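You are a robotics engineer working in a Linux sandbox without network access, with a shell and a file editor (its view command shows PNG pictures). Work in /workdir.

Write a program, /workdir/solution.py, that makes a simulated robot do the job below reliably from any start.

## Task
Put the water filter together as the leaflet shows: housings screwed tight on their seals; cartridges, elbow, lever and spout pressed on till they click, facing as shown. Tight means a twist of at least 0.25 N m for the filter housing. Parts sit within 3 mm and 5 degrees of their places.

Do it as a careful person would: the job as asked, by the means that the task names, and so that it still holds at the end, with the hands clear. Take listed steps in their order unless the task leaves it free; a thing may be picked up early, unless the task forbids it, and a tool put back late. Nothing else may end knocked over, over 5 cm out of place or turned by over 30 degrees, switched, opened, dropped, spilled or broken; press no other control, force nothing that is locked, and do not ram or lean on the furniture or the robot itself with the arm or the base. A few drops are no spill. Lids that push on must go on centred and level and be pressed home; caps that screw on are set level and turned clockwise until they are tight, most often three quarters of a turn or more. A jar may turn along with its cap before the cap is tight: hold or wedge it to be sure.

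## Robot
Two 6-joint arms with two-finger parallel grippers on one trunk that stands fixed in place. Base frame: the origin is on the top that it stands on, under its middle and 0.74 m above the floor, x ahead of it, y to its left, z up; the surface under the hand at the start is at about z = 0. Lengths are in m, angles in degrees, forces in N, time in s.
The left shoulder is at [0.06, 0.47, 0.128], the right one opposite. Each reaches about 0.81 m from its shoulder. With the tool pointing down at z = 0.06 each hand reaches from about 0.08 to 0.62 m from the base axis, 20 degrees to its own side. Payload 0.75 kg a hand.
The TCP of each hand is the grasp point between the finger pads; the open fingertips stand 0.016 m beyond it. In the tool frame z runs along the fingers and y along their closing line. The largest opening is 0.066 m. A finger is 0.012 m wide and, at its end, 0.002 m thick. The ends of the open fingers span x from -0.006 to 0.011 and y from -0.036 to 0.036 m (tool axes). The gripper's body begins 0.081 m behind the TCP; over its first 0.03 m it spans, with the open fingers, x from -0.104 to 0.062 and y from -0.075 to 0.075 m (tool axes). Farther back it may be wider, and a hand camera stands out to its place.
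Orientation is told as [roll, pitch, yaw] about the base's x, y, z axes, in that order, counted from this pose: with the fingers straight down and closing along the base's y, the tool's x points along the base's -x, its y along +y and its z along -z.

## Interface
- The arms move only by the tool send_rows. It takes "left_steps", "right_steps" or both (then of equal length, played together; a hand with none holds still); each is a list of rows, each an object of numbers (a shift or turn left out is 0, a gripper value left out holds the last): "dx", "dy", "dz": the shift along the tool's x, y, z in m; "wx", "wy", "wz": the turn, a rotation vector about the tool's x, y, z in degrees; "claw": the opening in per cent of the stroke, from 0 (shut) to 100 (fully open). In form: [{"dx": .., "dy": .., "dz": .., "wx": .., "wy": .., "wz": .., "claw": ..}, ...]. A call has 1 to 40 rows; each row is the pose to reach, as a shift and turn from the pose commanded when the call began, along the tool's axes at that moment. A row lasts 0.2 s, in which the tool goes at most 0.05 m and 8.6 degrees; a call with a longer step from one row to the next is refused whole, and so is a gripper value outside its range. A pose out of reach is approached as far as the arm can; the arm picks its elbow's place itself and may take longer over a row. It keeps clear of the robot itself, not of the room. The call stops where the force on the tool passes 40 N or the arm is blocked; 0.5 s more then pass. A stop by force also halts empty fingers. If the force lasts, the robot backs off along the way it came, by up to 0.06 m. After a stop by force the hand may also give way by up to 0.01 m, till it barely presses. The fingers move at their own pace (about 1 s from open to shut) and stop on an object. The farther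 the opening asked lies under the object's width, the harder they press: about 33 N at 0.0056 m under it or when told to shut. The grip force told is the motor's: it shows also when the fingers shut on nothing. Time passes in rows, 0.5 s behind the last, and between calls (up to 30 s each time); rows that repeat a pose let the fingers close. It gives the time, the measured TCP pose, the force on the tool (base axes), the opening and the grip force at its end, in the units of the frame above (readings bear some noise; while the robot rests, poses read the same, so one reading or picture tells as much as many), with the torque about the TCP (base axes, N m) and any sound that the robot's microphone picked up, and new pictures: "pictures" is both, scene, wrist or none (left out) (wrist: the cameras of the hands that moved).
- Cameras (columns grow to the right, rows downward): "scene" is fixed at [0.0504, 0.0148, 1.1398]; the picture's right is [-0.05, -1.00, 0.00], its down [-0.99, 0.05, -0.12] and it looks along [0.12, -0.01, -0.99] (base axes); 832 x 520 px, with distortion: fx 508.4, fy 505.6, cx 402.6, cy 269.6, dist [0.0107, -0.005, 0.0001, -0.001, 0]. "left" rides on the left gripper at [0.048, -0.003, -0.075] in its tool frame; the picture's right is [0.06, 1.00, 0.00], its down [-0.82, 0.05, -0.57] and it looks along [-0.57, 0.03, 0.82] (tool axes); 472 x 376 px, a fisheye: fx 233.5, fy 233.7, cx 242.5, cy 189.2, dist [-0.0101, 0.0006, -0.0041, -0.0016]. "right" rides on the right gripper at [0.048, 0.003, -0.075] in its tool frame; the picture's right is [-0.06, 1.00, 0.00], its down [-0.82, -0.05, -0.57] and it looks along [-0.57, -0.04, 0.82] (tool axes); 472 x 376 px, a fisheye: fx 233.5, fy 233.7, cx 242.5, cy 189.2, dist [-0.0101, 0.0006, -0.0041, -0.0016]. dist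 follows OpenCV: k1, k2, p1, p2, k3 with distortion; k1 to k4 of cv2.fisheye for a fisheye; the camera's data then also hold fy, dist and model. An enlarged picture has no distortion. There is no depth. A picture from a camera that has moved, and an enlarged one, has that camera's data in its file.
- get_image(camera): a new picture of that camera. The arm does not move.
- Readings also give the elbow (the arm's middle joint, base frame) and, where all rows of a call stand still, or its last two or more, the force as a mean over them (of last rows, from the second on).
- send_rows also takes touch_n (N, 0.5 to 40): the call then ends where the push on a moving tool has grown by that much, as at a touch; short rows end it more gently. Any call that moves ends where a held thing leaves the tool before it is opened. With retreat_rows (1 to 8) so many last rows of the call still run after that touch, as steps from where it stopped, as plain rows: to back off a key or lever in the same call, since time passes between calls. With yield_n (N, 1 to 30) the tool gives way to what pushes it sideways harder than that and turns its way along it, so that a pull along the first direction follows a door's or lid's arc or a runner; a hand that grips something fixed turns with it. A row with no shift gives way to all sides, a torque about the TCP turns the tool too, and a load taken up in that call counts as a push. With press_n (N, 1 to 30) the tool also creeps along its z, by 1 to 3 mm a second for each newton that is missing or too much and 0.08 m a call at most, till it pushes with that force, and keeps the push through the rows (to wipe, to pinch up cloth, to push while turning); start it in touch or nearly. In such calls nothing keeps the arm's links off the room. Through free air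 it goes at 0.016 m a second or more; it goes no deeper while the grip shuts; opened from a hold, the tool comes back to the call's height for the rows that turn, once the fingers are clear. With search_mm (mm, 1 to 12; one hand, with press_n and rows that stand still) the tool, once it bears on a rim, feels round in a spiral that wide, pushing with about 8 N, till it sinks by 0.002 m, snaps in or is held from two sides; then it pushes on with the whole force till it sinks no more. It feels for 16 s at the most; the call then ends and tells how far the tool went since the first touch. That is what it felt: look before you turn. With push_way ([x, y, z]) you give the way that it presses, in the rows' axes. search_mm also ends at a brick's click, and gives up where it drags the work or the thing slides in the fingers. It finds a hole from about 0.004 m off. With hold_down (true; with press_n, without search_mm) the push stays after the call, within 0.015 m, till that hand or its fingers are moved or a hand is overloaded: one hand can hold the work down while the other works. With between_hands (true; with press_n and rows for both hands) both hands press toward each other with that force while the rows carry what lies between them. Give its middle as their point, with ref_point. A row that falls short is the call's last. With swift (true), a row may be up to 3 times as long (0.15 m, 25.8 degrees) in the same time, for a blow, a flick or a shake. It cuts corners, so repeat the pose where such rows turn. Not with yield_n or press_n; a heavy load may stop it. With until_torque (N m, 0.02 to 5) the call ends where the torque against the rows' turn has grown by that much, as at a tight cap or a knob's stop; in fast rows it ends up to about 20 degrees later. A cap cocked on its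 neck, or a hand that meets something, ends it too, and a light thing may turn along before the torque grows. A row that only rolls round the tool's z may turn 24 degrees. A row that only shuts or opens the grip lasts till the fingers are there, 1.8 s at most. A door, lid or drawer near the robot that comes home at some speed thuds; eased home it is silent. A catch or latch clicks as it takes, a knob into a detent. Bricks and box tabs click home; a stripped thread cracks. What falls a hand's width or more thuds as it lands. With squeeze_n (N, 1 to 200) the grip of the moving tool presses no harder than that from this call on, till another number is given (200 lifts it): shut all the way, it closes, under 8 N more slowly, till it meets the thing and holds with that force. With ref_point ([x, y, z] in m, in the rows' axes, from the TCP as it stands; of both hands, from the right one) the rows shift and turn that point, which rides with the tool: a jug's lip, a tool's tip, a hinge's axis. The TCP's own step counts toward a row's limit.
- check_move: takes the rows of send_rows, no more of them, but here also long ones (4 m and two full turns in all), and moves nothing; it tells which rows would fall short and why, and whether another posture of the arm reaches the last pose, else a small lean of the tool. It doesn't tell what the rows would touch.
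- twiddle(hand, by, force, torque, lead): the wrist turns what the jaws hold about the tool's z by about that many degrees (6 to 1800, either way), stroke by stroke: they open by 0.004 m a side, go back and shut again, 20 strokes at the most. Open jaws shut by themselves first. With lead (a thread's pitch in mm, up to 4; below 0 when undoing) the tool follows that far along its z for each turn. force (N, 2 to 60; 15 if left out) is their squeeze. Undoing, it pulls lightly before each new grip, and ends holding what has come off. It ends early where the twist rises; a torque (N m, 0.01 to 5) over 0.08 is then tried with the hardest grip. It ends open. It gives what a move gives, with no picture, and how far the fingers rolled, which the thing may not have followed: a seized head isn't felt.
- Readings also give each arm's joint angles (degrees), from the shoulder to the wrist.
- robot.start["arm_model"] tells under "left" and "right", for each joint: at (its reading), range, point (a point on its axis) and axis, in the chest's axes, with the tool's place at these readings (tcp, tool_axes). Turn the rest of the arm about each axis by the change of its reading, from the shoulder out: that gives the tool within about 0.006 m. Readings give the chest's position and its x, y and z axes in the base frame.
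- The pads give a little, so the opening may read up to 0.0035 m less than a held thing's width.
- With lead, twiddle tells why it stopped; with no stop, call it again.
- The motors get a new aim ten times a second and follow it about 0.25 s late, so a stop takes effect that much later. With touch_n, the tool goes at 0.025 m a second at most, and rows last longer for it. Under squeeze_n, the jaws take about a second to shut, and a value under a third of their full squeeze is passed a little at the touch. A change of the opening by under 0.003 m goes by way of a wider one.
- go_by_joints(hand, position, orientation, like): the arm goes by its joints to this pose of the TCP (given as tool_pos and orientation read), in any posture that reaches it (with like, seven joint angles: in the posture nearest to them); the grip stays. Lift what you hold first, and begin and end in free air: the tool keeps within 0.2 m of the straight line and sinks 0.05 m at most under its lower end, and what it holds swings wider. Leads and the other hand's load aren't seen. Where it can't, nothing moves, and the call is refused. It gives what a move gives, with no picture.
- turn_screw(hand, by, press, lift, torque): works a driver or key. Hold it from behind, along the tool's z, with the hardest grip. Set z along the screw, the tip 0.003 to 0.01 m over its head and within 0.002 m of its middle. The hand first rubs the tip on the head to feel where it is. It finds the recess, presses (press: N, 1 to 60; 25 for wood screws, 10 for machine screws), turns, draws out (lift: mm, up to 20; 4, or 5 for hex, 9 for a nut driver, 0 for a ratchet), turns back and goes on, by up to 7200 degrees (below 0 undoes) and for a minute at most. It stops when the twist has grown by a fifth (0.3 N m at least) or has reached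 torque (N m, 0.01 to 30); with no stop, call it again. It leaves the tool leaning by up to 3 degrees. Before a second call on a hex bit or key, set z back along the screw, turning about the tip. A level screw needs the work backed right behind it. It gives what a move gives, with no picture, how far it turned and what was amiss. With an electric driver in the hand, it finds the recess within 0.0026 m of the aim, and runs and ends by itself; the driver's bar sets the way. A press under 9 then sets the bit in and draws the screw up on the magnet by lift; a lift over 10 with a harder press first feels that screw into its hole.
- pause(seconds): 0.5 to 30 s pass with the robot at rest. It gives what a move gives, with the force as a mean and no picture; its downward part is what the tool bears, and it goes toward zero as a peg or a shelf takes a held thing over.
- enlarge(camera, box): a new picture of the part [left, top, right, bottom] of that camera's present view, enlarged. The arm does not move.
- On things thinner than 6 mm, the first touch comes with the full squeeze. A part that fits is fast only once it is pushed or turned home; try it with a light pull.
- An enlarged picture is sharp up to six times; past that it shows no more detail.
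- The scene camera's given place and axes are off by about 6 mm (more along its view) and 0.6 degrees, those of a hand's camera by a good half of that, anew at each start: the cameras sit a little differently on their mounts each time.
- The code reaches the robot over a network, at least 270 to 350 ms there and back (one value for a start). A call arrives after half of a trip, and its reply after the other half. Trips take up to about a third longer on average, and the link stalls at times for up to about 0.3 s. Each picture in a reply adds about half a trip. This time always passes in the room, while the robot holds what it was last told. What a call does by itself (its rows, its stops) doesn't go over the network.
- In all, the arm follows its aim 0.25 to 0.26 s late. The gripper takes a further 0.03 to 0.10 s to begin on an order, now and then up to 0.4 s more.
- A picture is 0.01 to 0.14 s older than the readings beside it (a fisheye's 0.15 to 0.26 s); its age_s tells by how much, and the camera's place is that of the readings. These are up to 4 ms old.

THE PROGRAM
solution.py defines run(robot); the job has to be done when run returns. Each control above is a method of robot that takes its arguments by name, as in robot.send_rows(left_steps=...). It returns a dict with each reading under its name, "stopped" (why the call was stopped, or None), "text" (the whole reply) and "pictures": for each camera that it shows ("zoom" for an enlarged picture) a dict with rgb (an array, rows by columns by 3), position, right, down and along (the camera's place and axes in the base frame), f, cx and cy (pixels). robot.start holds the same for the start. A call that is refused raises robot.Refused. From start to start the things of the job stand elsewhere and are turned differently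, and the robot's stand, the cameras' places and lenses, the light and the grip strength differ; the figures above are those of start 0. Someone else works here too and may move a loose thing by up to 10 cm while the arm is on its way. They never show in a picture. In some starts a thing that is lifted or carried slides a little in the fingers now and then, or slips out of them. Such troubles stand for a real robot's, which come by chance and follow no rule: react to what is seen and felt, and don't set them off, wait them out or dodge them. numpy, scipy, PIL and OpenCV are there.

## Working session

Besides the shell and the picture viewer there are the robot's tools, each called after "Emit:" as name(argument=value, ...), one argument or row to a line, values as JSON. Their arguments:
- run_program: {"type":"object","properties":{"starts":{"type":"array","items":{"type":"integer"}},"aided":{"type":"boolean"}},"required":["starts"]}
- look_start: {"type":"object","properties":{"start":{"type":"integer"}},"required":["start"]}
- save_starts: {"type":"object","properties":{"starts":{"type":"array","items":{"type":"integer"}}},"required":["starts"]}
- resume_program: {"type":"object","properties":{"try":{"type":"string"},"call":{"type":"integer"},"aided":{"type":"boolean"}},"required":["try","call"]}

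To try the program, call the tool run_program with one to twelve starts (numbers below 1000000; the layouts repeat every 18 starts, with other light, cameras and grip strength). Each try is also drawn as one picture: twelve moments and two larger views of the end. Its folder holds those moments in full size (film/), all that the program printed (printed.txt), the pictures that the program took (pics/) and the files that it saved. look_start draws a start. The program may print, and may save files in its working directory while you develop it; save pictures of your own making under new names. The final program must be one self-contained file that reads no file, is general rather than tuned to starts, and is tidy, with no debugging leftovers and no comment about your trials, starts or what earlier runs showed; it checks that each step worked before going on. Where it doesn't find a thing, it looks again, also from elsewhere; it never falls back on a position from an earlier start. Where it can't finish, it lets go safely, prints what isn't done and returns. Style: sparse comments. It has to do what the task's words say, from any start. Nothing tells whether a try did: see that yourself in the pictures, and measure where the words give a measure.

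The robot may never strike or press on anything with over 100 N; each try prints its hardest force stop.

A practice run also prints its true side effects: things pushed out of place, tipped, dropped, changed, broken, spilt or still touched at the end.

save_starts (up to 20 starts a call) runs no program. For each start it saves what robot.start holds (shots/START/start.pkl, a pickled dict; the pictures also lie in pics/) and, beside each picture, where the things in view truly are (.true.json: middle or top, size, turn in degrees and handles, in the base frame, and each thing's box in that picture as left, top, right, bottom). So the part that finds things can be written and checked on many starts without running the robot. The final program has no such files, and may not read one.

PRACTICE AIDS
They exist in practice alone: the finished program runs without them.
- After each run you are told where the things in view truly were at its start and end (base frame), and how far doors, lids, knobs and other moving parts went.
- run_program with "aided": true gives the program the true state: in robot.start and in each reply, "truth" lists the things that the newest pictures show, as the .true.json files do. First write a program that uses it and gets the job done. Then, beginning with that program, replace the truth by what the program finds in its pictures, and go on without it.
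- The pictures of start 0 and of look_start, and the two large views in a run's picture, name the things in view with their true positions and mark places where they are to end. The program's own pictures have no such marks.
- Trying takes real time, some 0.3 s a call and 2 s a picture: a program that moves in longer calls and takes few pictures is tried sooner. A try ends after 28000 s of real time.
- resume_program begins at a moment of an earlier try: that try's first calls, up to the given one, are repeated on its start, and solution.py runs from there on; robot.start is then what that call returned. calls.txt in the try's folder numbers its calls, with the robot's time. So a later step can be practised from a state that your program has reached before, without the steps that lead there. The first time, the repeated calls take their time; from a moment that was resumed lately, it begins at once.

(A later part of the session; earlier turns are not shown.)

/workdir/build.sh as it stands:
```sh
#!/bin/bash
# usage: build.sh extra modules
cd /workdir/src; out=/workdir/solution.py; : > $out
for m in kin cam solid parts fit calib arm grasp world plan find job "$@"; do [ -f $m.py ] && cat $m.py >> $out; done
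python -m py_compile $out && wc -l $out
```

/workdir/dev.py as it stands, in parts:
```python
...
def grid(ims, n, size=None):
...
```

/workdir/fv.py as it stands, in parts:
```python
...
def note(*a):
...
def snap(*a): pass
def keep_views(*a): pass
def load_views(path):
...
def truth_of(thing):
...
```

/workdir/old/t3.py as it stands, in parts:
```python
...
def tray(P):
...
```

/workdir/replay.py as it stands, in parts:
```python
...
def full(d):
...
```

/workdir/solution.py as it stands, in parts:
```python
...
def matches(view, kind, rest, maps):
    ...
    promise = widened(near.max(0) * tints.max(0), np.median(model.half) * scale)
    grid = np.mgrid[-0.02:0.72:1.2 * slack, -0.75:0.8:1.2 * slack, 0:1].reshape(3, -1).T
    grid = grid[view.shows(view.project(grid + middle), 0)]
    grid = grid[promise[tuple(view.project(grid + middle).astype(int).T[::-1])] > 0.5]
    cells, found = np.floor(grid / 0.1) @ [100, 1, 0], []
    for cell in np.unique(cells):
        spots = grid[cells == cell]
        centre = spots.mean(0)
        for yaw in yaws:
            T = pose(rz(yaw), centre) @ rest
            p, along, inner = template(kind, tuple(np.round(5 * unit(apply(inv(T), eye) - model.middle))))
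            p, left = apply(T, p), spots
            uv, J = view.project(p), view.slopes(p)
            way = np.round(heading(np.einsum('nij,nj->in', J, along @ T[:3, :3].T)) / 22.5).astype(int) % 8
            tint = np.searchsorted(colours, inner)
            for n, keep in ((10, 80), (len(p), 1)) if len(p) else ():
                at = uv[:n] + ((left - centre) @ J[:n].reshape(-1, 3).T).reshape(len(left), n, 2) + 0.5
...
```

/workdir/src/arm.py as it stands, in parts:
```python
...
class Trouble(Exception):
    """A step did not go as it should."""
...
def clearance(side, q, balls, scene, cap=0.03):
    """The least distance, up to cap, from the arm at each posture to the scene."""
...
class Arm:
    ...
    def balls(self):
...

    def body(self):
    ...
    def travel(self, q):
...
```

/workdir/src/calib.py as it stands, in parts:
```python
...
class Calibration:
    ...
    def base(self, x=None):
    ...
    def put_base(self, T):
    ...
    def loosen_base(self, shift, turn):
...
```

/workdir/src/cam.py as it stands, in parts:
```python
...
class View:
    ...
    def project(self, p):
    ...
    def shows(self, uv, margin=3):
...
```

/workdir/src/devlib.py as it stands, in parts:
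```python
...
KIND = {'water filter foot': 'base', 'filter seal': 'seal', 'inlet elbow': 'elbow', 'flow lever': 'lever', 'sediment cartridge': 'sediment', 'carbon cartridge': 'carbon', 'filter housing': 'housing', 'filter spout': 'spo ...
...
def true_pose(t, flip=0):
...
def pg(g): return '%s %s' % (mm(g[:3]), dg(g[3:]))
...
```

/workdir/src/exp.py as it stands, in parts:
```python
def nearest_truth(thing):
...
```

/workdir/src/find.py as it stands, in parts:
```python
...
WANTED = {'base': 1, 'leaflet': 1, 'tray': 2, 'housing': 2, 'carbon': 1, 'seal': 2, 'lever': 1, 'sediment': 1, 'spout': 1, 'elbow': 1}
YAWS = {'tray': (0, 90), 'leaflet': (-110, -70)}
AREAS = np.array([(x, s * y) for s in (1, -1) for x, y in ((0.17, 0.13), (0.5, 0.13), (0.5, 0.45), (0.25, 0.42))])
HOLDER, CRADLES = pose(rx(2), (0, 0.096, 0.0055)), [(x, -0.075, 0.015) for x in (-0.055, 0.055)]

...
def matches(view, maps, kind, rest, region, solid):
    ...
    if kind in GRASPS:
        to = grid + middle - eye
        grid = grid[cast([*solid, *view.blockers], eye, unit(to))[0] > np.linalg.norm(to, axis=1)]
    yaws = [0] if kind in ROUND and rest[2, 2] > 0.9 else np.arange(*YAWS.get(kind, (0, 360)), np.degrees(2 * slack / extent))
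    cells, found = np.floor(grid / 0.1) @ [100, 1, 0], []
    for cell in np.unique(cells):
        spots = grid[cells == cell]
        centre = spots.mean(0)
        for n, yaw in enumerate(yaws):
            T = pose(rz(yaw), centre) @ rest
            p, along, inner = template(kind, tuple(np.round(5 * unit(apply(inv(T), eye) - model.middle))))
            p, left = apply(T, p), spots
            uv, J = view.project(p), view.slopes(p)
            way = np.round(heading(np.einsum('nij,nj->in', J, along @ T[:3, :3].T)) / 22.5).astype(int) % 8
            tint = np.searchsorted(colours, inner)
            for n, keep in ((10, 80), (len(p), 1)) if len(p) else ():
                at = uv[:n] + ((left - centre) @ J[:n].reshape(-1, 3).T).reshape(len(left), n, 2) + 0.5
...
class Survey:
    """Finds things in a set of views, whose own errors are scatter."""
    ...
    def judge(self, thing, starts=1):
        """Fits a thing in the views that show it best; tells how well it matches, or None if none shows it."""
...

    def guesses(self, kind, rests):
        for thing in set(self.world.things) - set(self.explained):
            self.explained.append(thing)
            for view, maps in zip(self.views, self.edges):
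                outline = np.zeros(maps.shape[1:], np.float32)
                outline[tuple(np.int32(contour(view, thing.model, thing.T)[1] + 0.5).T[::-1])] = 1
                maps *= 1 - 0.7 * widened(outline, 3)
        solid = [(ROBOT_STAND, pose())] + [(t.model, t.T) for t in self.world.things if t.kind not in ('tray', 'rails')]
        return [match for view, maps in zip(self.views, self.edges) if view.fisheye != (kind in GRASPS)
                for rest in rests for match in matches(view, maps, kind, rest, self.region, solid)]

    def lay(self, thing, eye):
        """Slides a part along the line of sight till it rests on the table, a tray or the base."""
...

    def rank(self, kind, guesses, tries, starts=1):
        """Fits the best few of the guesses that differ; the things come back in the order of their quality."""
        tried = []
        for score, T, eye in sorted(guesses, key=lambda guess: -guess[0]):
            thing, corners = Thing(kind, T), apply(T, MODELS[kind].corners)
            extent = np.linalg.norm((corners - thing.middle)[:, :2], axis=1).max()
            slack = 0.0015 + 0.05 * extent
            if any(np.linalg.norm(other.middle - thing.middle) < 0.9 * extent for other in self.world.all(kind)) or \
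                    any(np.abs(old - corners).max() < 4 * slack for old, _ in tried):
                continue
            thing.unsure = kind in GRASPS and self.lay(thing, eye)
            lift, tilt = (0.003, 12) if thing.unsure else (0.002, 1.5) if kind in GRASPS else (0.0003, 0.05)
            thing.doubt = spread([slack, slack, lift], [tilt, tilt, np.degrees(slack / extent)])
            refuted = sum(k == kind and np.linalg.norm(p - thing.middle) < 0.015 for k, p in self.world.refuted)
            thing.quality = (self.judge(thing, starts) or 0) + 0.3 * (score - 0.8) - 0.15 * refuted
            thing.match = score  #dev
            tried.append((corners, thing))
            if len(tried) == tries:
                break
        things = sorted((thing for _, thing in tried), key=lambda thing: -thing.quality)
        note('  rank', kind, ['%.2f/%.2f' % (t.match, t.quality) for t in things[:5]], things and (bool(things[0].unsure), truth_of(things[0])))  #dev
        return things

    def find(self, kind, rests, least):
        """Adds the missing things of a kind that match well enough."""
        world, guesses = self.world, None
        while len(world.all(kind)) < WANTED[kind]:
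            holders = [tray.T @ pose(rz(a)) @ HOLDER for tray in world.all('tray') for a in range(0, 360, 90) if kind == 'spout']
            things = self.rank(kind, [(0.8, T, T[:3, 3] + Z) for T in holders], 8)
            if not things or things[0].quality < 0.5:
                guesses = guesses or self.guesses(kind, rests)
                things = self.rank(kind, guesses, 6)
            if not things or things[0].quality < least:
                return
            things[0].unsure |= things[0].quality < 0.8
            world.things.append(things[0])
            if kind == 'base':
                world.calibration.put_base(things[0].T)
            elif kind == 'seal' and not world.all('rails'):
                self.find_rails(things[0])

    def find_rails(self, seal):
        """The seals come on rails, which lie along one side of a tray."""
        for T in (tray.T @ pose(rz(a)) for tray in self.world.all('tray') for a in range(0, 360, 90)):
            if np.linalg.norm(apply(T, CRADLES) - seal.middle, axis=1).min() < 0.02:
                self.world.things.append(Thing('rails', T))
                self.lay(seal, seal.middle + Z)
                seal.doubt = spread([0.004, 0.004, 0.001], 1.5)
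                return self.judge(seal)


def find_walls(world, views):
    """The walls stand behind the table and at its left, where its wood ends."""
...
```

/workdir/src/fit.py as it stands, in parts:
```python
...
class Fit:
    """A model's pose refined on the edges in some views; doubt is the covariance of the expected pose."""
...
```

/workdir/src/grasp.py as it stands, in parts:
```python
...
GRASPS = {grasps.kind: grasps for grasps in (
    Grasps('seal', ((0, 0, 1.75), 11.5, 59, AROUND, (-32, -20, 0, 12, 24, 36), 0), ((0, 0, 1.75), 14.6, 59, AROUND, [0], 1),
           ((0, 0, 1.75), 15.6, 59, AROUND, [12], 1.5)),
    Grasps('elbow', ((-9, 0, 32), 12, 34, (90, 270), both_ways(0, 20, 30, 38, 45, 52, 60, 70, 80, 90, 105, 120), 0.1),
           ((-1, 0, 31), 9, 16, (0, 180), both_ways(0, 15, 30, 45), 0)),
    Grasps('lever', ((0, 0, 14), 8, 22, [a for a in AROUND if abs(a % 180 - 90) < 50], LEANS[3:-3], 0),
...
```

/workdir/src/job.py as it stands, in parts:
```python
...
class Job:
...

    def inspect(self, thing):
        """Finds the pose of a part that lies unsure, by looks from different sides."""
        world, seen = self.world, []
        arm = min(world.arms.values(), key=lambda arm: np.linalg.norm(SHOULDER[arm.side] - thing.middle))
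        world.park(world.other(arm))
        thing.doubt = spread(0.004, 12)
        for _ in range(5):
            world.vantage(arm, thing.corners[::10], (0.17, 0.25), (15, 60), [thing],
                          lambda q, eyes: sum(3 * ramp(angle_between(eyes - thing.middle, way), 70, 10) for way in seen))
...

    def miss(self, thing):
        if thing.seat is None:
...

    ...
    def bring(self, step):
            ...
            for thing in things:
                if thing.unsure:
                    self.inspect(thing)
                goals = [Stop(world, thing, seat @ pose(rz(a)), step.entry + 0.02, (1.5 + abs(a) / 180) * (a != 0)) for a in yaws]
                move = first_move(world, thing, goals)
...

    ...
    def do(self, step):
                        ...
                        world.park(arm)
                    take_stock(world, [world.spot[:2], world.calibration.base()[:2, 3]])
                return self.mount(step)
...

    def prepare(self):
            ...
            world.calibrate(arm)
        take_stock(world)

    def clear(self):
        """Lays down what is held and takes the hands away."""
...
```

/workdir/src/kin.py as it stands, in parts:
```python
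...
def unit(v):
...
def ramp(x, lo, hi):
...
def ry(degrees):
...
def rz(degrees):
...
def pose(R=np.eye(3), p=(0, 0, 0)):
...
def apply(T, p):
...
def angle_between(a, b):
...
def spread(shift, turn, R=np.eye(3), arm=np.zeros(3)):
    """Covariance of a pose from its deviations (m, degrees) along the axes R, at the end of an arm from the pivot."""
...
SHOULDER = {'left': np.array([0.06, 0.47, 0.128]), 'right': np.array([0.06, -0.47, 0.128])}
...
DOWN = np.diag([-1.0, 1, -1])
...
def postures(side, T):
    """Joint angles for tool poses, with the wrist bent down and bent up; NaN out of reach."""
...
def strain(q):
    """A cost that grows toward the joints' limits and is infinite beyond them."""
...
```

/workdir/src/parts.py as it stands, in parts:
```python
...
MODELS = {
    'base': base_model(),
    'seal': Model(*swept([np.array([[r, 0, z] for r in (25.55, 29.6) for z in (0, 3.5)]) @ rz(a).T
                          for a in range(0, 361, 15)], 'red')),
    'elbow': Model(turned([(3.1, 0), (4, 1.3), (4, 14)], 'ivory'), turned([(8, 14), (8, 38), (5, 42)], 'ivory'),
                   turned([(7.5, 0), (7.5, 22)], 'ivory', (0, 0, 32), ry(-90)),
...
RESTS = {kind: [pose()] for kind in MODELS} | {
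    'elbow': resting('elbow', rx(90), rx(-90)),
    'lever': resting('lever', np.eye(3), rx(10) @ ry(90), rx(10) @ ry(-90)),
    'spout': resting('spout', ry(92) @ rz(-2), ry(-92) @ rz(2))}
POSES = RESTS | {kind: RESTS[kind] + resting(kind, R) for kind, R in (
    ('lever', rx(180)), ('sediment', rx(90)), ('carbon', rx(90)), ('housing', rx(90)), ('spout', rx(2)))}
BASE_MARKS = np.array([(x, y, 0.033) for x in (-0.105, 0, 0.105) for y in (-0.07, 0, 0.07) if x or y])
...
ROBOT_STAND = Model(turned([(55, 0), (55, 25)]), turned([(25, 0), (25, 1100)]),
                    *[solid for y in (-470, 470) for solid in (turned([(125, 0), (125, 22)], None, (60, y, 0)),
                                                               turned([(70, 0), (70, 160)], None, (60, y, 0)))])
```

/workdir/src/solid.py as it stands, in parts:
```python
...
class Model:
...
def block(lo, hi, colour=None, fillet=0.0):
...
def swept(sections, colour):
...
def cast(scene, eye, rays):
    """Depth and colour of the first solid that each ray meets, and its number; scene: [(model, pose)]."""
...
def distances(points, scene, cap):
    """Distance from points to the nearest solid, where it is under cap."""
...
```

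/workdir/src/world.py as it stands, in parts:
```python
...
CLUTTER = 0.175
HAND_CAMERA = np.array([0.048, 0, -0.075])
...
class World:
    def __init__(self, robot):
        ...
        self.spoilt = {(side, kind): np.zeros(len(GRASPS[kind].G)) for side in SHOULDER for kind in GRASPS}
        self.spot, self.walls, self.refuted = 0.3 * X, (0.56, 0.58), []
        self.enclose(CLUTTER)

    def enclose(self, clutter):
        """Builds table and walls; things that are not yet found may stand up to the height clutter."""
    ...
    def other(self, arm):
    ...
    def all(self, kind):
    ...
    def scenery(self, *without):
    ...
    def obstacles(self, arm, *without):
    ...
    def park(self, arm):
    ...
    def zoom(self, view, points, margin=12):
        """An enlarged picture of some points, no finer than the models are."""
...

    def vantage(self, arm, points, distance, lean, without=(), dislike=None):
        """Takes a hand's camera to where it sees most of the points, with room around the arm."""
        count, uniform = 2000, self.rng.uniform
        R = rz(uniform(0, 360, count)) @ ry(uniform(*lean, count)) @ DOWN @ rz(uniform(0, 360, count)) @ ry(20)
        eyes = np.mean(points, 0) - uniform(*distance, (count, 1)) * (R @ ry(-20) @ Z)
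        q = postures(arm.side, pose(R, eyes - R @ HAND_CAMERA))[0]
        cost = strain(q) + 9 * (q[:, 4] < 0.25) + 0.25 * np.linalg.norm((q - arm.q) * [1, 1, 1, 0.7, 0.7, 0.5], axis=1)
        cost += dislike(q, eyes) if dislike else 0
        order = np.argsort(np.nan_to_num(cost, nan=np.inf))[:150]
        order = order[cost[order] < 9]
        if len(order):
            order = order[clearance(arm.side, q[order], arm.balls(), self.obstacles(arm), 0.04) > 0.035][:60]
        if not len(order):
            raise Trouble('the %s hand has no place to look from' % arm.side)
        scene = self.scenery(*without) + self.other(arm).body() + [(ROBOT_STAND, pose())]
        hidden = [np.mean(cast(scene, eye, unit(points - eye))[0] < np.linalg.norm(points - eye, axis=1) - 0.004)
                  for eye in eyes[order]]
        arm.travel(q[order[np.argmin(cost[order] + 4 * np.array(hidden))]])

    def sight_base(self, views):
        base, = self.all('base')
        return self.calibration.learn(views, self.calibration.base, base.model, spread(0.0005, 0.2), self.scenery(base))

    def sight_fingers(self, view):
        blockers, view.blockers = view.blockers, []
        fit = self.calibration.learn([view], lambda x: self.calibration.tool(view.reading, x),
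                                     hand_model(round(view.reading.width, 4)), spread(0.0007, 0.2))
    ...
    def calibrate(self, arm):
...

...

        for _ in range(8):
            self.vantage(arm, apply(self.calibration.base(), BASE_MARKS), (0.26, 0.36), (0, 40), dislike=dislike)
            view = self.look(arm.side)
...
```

View /workdir/tmp/a.png

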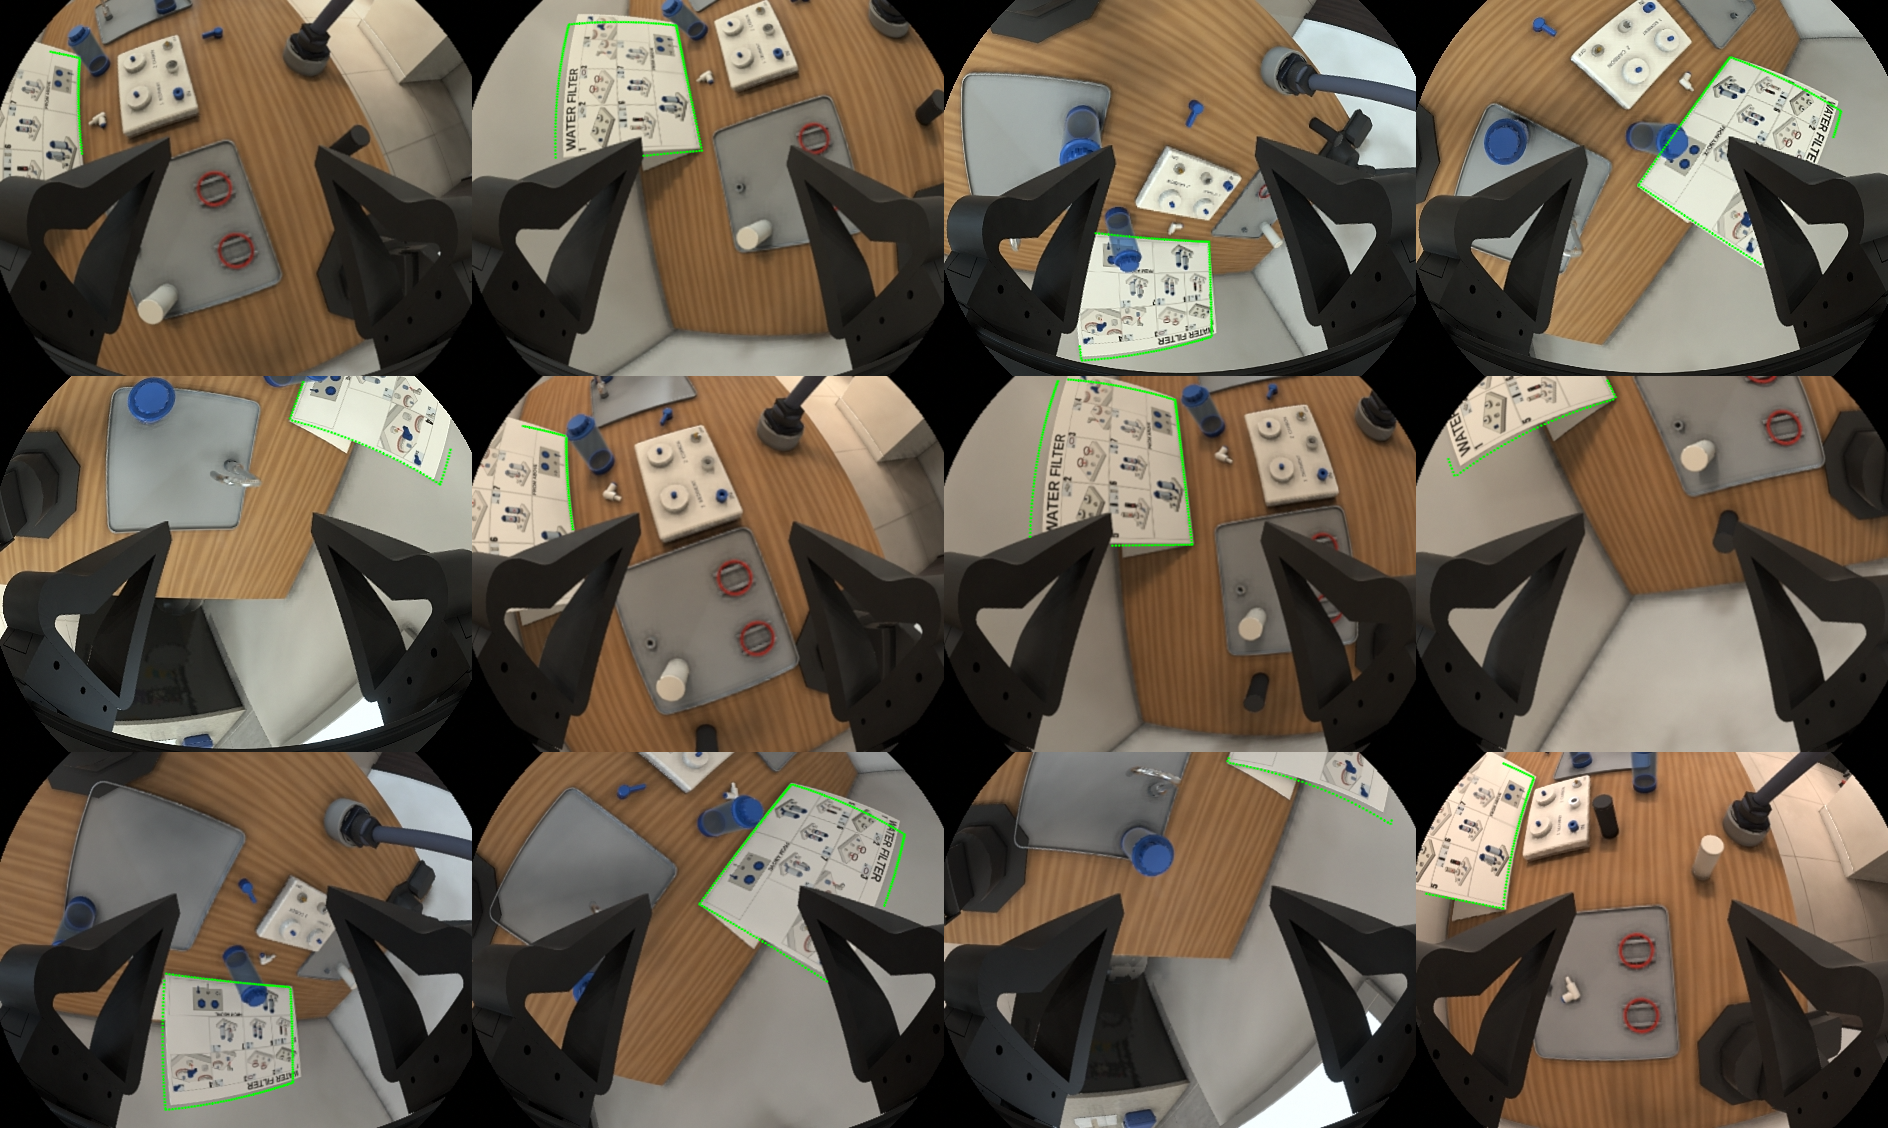

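```bash
cd /workdir && cat > t21.py <<'EOF'
import fv, dev
from fv import *
data = []
for s in (32, 28, 21, 30, 25):
    views, things, truth = load_views(glob.glob('runs/017_start%d/views*.pkl' % s)[0])
    for t in [t for t in truth if KIND[t['name']] == 'tray']:
        T = true_pose(t)
        data += [(v, T) for v in views if v.shows(v.project(apply(T, MODELS['tray'].corners))).mean() > 0.6][:3]
def model(c, r0, r1, h):
    rim = [np.array([[r, 0, z] for r in (r0, r1) for z in (0, h)]) @ rz(a + b).T + rz(a) @ [c, c, 0] for a in range(0, 360, 90) for b in (0, 45, 90)]
    return Model(block([-128, -128, 0], [128, 128, 4], 'grey'), *swept(rim + rim[:1], 'grey'))
looks0 = dev.looks
for lo in (3.7, 3.2):
  dev.looks = lambda c, rgb: looks0(c, rgb * np.exp(3.7 - lo)) if c == 'grey' else looks0(c, rgb)
  for args in ((119, 12, 16, 10), (119, 12, 15, 10), (119, 12, 17, 10), (119, 12, 16, 8), (119, 12, 16, 12)):
    fs = [Fit([v], model(*args), T, spread(0.004, 0.7)) for v, T in data]
    print(lo, args, np.round(np.percentile([f.score for f in fs], [0, 25, 50, 75]), 2), pg(np.mean([f.miss for f in fs], 0)))
EOF
OMP_NUM_THREADS=1 python t21.py
```

```text
3.7 (119, 12, 16, 10) [0.42 0.74 0.79 0.87] [-0.7, 2.1, -1.6] [0.0, 0.1, -0.2]
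3.7 (119, 12, 15, 10) [0.47 0.72 0.79 0.86] [-1.2, 2.4, 0.7] [0.0, 0.1, -0.2]
3.7 (119, 12, 17, 10) [0.39 0.7  0.79 0.87] [-0.4, 1.6, -3.5] [-0.0, 0.1, -0.1]
3.7 (119, 12, 16, 8) [0.47 0.72 0.8  0.87] [-0.8, 2.1, 0.4] [0.0, -0.0, -0.2]
3.7 (119, 12, 16, 12) [0.45 0.71 0.79 0.87] [-0.6, 1.8, -2.9] [0.0, 0.1, -0.2]
3.2 (119, 12, 16, 10) [0.45 0.74 0.79 0.88] [-0.7, 2.0, -1.7] [0.0, 0.1, -0.2]
3.2 (119, 12, 15, 10) [0.51 0.71 0.79 0.86] [-1.1, 2.4, 0.6] [0.0, 0.0, -0.2]
3.2 (119, 12, 17, 10) [0.43 0.73 0.79 0.87] [-0.4, 1.5, -3.4] [-0.0, 0.1, -0.1]
3.2 (119, 12, 16, 8) [0.5  0.72 0.8  0.88] [-0.9, 1.9, 0.4] [0.0, 0.0, -0.2]
3.2 (119, 12, 16, 12) [0.46 0.7  0.8  0.87] [-0.5, 1.7, -2.9] [0.0, 0.1, -0.2]
```

```bash
cd /workdir && python - <<'EOF'
s = open('src/find.py').read()
s = s.replace("""AREAS = np.array([(x, s * y) for s in (1, -1) for x, y in ((0.17, 0.13), (0.5, 0.13), (0.5, 0.45), (0.25, 0.42))])
""", """LEAST = {kind: 0.55 for kind in WANTED} | {'base': 0.72, 'tray': 0.45, 'spout': 0.48}
""")
s = s.replace("for n, yaw in enumerate(yaws):", "for yaw in yaws:")
s = s.replace("def guesses(self, kind, rests):", "def guesses(self, kind, rests, wide):").replace("if view.fisheye != (kind in GRASPS)\n", "if view.fisheye == wide\n")
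s = s.replace("def rank(self, kind, guesses, tries, starts=1):", "def rank(self, kind, guesses, tries=6, near=False):")
s = s.replace("thing.unsure = kind in GRASPS and self.lay(thing, eye)", "thing.unsure = kind in GRASPS and (self.lay(thing, eye) or near)")
s = s.replace("(self.judge(thing, starts) or 0)", "(self.judge(thing, 4 if near else 1) or 0)")
a, b = s.index("    def find(self, kind, rests, least):"), s.index("    def find_rails")
s = s[:a] + '''    def review(self):
        """Forgets the things that are no longer where they were."""
        world = self.world
        for thing in [thing for thing in world.things if thing.kind in WANTED and thing.seat is None]:
            if all(arm.held is not thing for arm in world.arms.values()):
                thing.doubt = spread([0.004, 0.004, 0.001], [1, 1, 3])
                quality = self.judge(thing)
                note('  review', thing.kind, quality and round(quality, 2))  #dev
                if quality is not None and quality < LEAST[thing.kind] - 0.05:
                    world.things.remove(thing)
                elif quality and thing.kind == 'base':
                    world.calibration.loosen_base(0.003, 1)

    def find(self, kind):
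        """Adds the missing things of a kind, trying the likelier ways for them to lie first."""
        world, guesses = self.world, []
        holders = [tray.T @ pose(rz(a)) @ HOLDER for tray in world.all('tray') for a in range(0, 360, 90)]
        stages = [(RESTS[kind], False), (POSES[kind][len(RESTS[kind]):], False)] * (kind in GRASPS) + [(RESTS[kind], True)]
        while len(world.all(kind)) < WANTED[kind]:
            things = self.rank(kind, [(0.8, T, T[:3, 3] + Z) for T in holders], 8) if kind == 'spout' else self.rank(kind, guesses)
            while stages and not (things and things[0].quality > LEAST[kind] + 0.2 * (kind not in ('tray', 'spout'))):
                more = self.guesses(kind, *stages.pop(0))
                things, guesses = sorted(things + self.rank(kind, more), key=lambda thing: -thing.quality), guesses + more
            if not things or things[0].quality < LEAST[kind]:
                return
            things[0].unsure |= things[0].quality < 0.8 or world.begun
            world.things.append(things[0])
            if kind == 'base':
                world.calibration.put_base(things[0].T)
            elif kind == 'seal' and not world.all('rails'):
                self.find_rails(things[0])

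''' + s[b:]
s += '''

def photograph(world, points, distance, lean, without=(), dislike=None):
    """A wide and an enlarged view of some points, from the nearest free hand that can see them."""
    for arm in sorted(world.arms.values(), key=lambda arm: np.linalg.norm(SHOULDER[arm.side] - points.mean(0))):
        if not arm.held:
            world.park(world.other(arm))
            q = world.vantage(arm, points, distance, lean, without, dislike)
            if q is not None:
                arm.travel(q)
                wide = world.look(arm.side)
                return [wide, world.zoom(wide, points)]
    return []


def inspect(world, thing):
    """Makes sure of a part, and of how it lies, by near looks from three sides; forgets it if it is not there."""
    views, middle = [], thing.middle
    points = middle + (thing.model.radius + 0.01) * np.vstack([X, Y, -X, -Y, Z, 0 * Z]) * [1, 1, 0.8]

    def dislike(q, eyes):
        return 6 * np.linalg.norm(eyes - middle, axis=1) + \\
            sum(3 * ramp(angle_between(eyes - middle, view.T[:3, 3] - middle), 60, 10) for view in views)

    for _ in range(3):
        views += photograph(world, points, (0.12 + 2 * thing.model.radius, 0.42), (15, 55), [thing], dislike)[1:]
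    world.things.remove(thing)
    survey = Survey(world, views, spread(0.002, 0.5), (middle[:2] - 0.03, middle[:2] + 0.03))
    found = survey.rank(thing.kind, [(1, thing.T, middle + Z)], near=True) + \\
        survey.rank(thing.kind, survey.guesses(thing.kind, POSES[thing.kind], False), near=True)
    best = max(found, key=lambda thing: thing.quality - 0.3 * (thing.match - 0.8), default=None)
    for view in views: best and snap('inspect', view, world, best)  #dev
    if best and best.quality > LEAST[thing.kind] + 0.07:
        thing.T, thing.unsure = best.T, False
        world.things.append(thing)
    else:
        world.refuted.append((thing.kind, middle))
    note('  inspect', thing.kind, thing in world.things, truth_of(thing))  #dev
    return thing in world.things


class Sweep:
    """Looks over the table, at the places that have been seen least first."""

    def __init__(self, world, spots):
        self.world, self.views = world, []
        self.grid = np.mgrid[0.015:0.7:0.03, -0.555:0.7:0.03, 0.01:1][..., 0].transpose(1, 2, 0)
        self.need = 1 + sum(6 * (np.linalg.norm(self.grid[..., :2] - spot[:2], axis=2) < 0.16) for spot in spots) + 0 * self.grid[..., 0]

    def unseen(self):
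        world, p = self.world, self.grid.reshape(-1, 3)
        solid = [(ROBOT_STAND, pose())] + [(t.model, t.T) for t in world.things if t.kind not in ('tray', 'rails')]
        left = np.all(p[:, :2] < np.subtract(world.walls, 0.02), 1) * (distances(p, solid, np.full(len(p), 0.01)) > 0.005) * 1.0
        for view in self.views[1::2]:
            to = p - view.T[:3, 3]
            clear = cast([*solid, *view.blockers], view.T[:3, 3], unit(to))[0] > np.linalg.norm(to, axis=1)
            left[clear & view.shows(view.project(p), 0.05 * view.f)] *= 0.05
        return self.need * left.reshape(self.need.shape)

    def look(self, count, enough):
        """Up to count more looks, as long as enough is left unseen."""
        before = len(self.views)
        for _ in range(count):
            unseen = self.unseen()
            worth = cv2.GaussianBlur(unseen, (11, 11), 4, borderType=cv2.BORDER_CONSTANT)
            if worth.max() < enough:
                break
            window = np.linalg.norm(self.grid - self.grid.reshape(-1, 3)[worth.argmax()], axis=2) < 0.2
            points = self.grid[window & (unseen > 0.3 * unseen[window].max())]
            self.views += photograph(self.world, np.vstack([points + 0.04 * way for way in (X, Y, -X, -Y)]), (0.4, 0.52), (0, 35))
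            self.need[window] *= 0.6
            note('  sweep', np.round(points.mean(0)[:2], 2), len(points), round(worth.max(), 3), len(self.views))  #dev
        return self.views[before:]


def find_base(world):
    """Finds the base with an arm whose errors are not known yet."""
    sweep = Sweep(world, [0.3 * X])
    for _ in range(15):
        views = sweep.look(1, 0)
        Survey(world, views, spread(0.02, 3)).find('base')
        if world.all('base'):
            if world.sight_base(views[:1]).good:
                return
            world.things.remove(*world.all('base'))
    raise Trouble('the base is nowhere to be seen')


def take_stock(world, spots=()):
    """Looks at some spots, then over the whole table, till all things are where they are thought to be."""
    world.enclose(CLUTTER)
    sweep = Sweep(world, spots)
    for count, enough in ((3, 0.8) if spots else (11, 0.07), (3, 0), (5, 0), (8, 0), (8, 0)):
        views = sweep.look(count, enough)
        keep_views(world, views)  #dev
        find_walls(world, views)
        survey = Survey(world, views, spread(0.004, 0.7))
        survey.review()
        for kind in WANTED:
            survey.find(kind)
            for _ in range(2):
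                if kind in GRASPS and not all([inspect(world, thing) for thing in world.all(kind) if thing.unsure]):
                    survey.find(kind)
        if all(len(world.all(kind)) == count for kind, count in WANTED.items()):
            break
    for arm in world.arms.values():
        world.park(arm)
    world.enclose(0)
    if not world.all('base'):
        raise Trouble('the base is nowhere to be seen')
'''
s = s.replace("""            thing.quality = (self.judge(thing, 4 if near else 1) or 0) + 0.3 * (score - 0.8) - 0.15 * refuted
            thing.match = score  #dev
""", """            thing.quality = (self.judge(thing, 4 if near else 1) or 0) + (0 if near else 0.3 * (score - 0.8) - 0.15 * refuted)
            thing.match = score  #dev
""").replace("key=lambda thing: thing.quality - 0.3 * (thing.match - 0.8), default=None)", "key=lambda thing: thing.quality, default=None)")
open('src/find.py', 'w').write(s)

s = open('src/world.py').read()
a, b = s.index("    def vantage("), s.index("    def sight_base")
s = s[:a] + '''    def vantage(self, arm, points, distance, lean, without=(), dislike=None):
        """A posture from which a hand's camera sees most of the points, with room around the arm; None if there is none."""
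        count, uniform = 2000, self.rng.uniform
        R = rz(uniform(0, 360, count)) @ ry(uniform(*lean, count)) @ DOWN @ rz(uniform(0, 360, count)) @ ry(16)
        eyes = np.mean(points, 0) - uniform(*distance, (count, 1)) * (R @ ry(-16) @ Z)
        tools = pose(R, eyes - R @ HAND_CAMERA)
        q = postures(arm.side, tools)[0]
        cost = strain(q) + 9 * (q[:, 4] < 0.25) + 0.25 * np.linalg.norm((q - arm.q) * [1, 1, 1, 0.7, 0.7, 0.5], axis=1)
        cost += dislike(q, eyes) if dislike else 0
        order = np.argsort(np.nan_to_num(cost, nan=np.inf))[:600]
        order = order[cost[order] < 9]
        if len(order):
            order = order[clearance(arm.side, q[order], arm.balls(), self.obstacles(arm), 0.04) > 0.035][:60]
        scene = self.scenery(*without) + self.other(arm).body() + [(ROBOT_STAND, pose())]
        for k in order:
            depth = cast([*scene, (arm.body()[0][0], tools[k])], eyes[k], unit(points - eyes[k]))[0]
            cost[k] += 4 * np.mean(depth < np.linalg.norm(points - eyes[k], axis=1) - 0.004)
        return q[order[np.argmin(cost[order])]] if len(order) else None

    def go_to_see(self, arm, *what, **how):
        q = self.vantage(arm, *what, **how)
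        if q is None:
            raise Trouble('the %s hand has no place to look from' % arm.side)
        arm.travel(q)

''' + s[b:]
s = s.replace("            self.vantage(arm, apply(self.calibration.base(), BASE_MARKS)", "            self.go_to_see(arm, apply(self.calibration.base(), BASE_MARKS)")
s = s.replace("self.spot, self.walls, self.refuted = 0.3 * X, (0.56, 0.58), []", "self.spot, self.walls, self.refuted, self.begun = 0.3 * X, (0.66, 0.58), [], False")
open('src/world.py', 'w').write(s)

s = open('src/job.py').read()
a, b = s.index("    def inspect("), s.index("    def miss(")
s = s[:a] + s[b:]
s = s.replace("""                if thing.unsure:
                    self.inspect(thing)
""", """                if thing.unsure and not inspect(world, thing):
                    raise Trouble('the %s is not where it was' % thing.kind)
""").replace("world.vantage(", "world.go_to_see(")
s = s.replace("take_stock(world, [world.spot[:2], world.calibration.base()[:2, 3]])", "take_stock(world, [world.spot, world.calibration.base()[:3, 3]])")
s = s.replace("""        take_stock(world)
""", """        take_stock(world)
        world.begun = True
""")
open('src/job.py', 'w').write(s)
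EOF
grep -n "0.56\|walls" src/world.py src/find.py | head -20
```

```text
src/world.py:47:        self.spot, self.walls, self.refuted, self.begun = 0.3 * X, (0.66, 0.58), [], False
src/world.py:51:        """Builds table and walls; things that are not yet found may stand up to the height clutter."""
src/world.py:52:        back, left = 1000 * np.array(self.walls)
src/find.py:93:        self.region = ((-0.02, -0.7), world.walls) if region is None else region
src/find.py:191:def find_walls(world, views):
src/find.py:192:    """The walls stand behind the table and at its left, where its wood ends."""
src/find.py:199:    world.walls = tuple(grid[..., k][wood.sum(1 - k, keepdims=True) * wood > 25].max(initial=world.walls[k]) for k in (0, 1))
src/find.py:200:    note('  walls', np.round(world.walls, 3))  #dev
src/find.py:253:        left = np.all(p[:, :2] < np.subtract(world.walls, 0.02), 1) * (distances(p, solid, np.full(len(p), 0.01)) > 0.005) * 1.0
src/find.py:296:        find_walls(world, views)
```

```bash
cd /workdir && python - <<'EOF'
s = open('src/find.py').read()
s = s.replace("        find_walls(world, views)\n        survey", "        survey")
s = s.replace("""            self.need[window] *= 0.6
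""", """            self.need[window] *= 0.6
            if self.world.all('base'):
                find_walls(self.world, self.views[-2:])
""")
s = s.replace("""    note('  walls', np.round(world.walls, 3))  #dev
""", """    world.enclose(CLUTTER)
""").replace("round(worth.max(), 3), len(self.views))  #dev", "round(worth.max(), 3), len(self.views), np.round(self.world.walls, 2))  #dev")
open('src/find.py', 'w').write(s)
s = open('src/world.py').read()
s = s.replace("(0.66, 0.58)", "(0.6, 0.58)")
open('src/world.py', 'w').write(s)
EOF
cat > src/exp1.py <<'EOF'
def dev_steps(steps): return []
_prep = Job.prepare
def _p(self):
    _prep(self)
    note('STOCK', ' '.join('%s %s' % (t.kind[:4], '-' if t.kind == 'rails' or not nearest_truth(t) else '%.0f' % (1000 * np.linalg.norm((t.middle - nearest_truth(t)['centre'])[:2]))) for t in self.world.things))
Job.prepare = _p
EOF
./build.sh devlib exp exp1
```

```text
1952 /workdir/solution.py
```

Emit:
run_program(
  starts=[22,25,30],
  aided=true,
)

```text
start 22: the program ran to its end; ended at 604 s after 227 calls; force stops 0; side effects: none; picture: runs/018_start22/film.png
truly, at the start (base frame, m): water filter foot middle [0.315, -0.034, 0.03], turned -92.0 degrees; filter seal middle [0.202, 0.372, 0.015], turned 88.0 degrees; filter seal middle [0.198, 0.262, 0.015], turned 88.0 degrees; inlet elbow middle [0.302, 0.192, 0.013], turned -176.0 degrees; flow lever middle [0.19, -0.354, 0.016], turned 163.0 degrees; carbon cartridge middle [0.179, 0.051, 0.05], turned 107.0 degrees; filter housing middle [0.489, -0.298, 0.072], turned -104.0 degrees; filter housing middle [0.215, -0.22, 0.076], turned 57.0 degrees; filter spout middle [0.351, -0.314, 0.088], turned -93.0 degrees; grey housing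 tray middle [0.286, -0.31, 0.01], turned -93.0 degrees; filter leaflet middle [0.575, 0.01, 0.133], turned -90.0 degrees; grey cartridge tray middle [0.275, 0.314, 0.01], turned -92.0 degrees
truly, at the end (base frame, m): water filter foot middle [0.315, -0.034, 0.03], turned -92.0 degrees; filter seal middle [0.202, 0.372, 0.015], turned 88.0 degrees; filter seal middle [0.198, 0.262, 0.015], turned 88.0 degrees; inlet elbow middle [0.302, 0.192, 0.013], turned -176.0 degrees; sediment cartridge middle [0.461, 0.338, 0.05], turned 107.0 degrees; carbon cartridge middle [0.179, 0.051, 0.05], turned 107.0 degrees; filter housing middle [0.489, -0.298, 0.072], turned -104.0 degrees; filter housing middle [0.215, -0.22, 0.076], turned 57.0 degrees; filter spout middle [0.351, -0.314, 0.088], turned -93.0 degrees; grey housing tray middle [0.286, -0.31, 0.01], turned -93.0 degrees; grey cartridge tray middle [0.275, 0.314, 0.01], turned -92.0 degrees

start 25: the program ran to its end; ended at 220 s after 82 calls; force stops 0; side effects: none; picture: runs/018_start25/film.png
truly, at the start (base frame, m): water filter foot middle [0.225, -0.078, 0.03], turned 114.0 degrees; filter seal middle [0.229, 0.286, 0.015], turned 96.0 degrees; filter seal middle [0.241, 0.176, 0.015], turned 96.0 degrees; inlet elbow middle [0.375, 0.02, 0.008], turned -81.0 degrees; flow lever middle [0.415, -0.074, 0.012], turned 129.0 degrees; sediment cartridge middle [0.093, 0.273, 0.05], turned -16.0 degrees; carbon cartridge middle [0.378, 0.212, 0.054], turned -98.0 degrees; filter housing middle [0.304, -0.303, 0.076], turned -133.0 degrees; filter housing middle [0.405, -0.225, 0.072], turned -118.0 degrees; filter spout middle [0.36, -0.405, 0.088], turned -90.0 degrees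; grey cartridge tray middle [0.31, 0.239, 0.01], turned -84.0 degrees; filter leaflet middle [0.576, -0.1, 0.133], turned -90.0 degrees; grey housing tray middle [0.295, -0.405, 0.01], turned -90.0 degrees
truly, at the end (base frame, m): water filter foot middle [0.225, -0.078, 0.03], turned 114.0 degrees; filter seal middle [0.229, 0.286, 0.015], turned 96.0 degrees; filter seal middle [0.241, 0.176, 0.015], turned 96.0 degrees; inlet elbow middle [0.375, 0.02, 0.008], turned -81.0 degrees; flow lever middle [0.415, -0.074, 0.012], turned 129.0 degrees; sediment cartridge middle [0.093, 0.273, 0.05], turned -16.0 degrees; carbon cartridge middle [0.378, 0.212, 0.054], turned -98.0 degrees; filter housing middle [0.304, -0.303, 0.076], turned -133.0 degrees; filter housing middle [0.405, -0.225, 0.072], turned -118.0 degrees; filter spout middle [0.36, -0.405, 0.088], turned -90.0 degrees; grey housing tray middle [0.295, -0.405, 0.01], turned -90.0 degrees; grey cartridge tray middle [0.31, 0.239, 0.01], turned -84.0 degrees

start 30: the program ran to its end; ended at 421 s after 162 calls; force stops 0; side effects: none; picture: runs/018_start30/film.png
truly, at the start (base frame, m): water filter foot middle [0.283, -0.063, 0.03], turned -96.0 degrees; filter seal middle [0.243, 0.302, 0.015], turned 93.0 degrees; filter seal middle [0.249, 0.192, 0.015], turned 93.0 degrees; inlet elbow middle [0.63, 0.236, 0.008], turned -80.0 degrees; flow lever middle [0.311, -0.326, 0.016], turned 108.0 degrees; sediment cartridge middle [0.394, 0.323, 0.054], turned -136.0 degrees; carbon cartridge middle [0.539, 0.161, 0.05], turned 94.0 degrees; filter housing middle [0.467, -0.08, 0.072], turned 13.0 degrees; filter housing middle [0.435, -0.213, 0.072], turned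 -168.0 degrees; filter spout middle [0.41, -0.405, 0.088], turned -90.0 degrees; grey cartridge tray middle [0.321, 0.251, 0.01], turned -87.0 degrees; grey housing tray middle [0.345, -0.405, 0.01], turned -90.0 degrees; filter leaflet middle [0.617, -0.143, 0.133], turned -91.0 degrees
truly, at the end (base frame, m): water filter foot middle [0.283, -0.063, 0.03], turned -96.0 degrees; filter seal middle [0.243, 0.302, 0.015], turned 93.0 degrees; filter seal middle [0.249, 0.192, 0.015], turned 93.0 degrees; inlet elbow middle [0.63, 0.236, 0.008], turned -80.0 degrees; flow lever middle [0.311, -0.326, 0.016], turned 108.0 degrees; sediment cartridge middle [0.394, 0.323, 0.054], turned -136.0 degrees; carbon cartridge middle [0.539, 0.161, 0.05], turned 94.0 degrees; filter housing middle [0.467, -0.08, 0.072], turned 13.0 degrees; filter housing middle [0.435, -0.213, 0.072], turned -168.0 degrees; filter spout middle [0.41, -0.405, 0.088], turned -90.0 degrees; grey housing tray middle [0.345, -0.405, 0.01], turned -90.0 degrees; grey cartridge tray middle [0.321, 0.251, 0.01], turned -87.0 degrees
```

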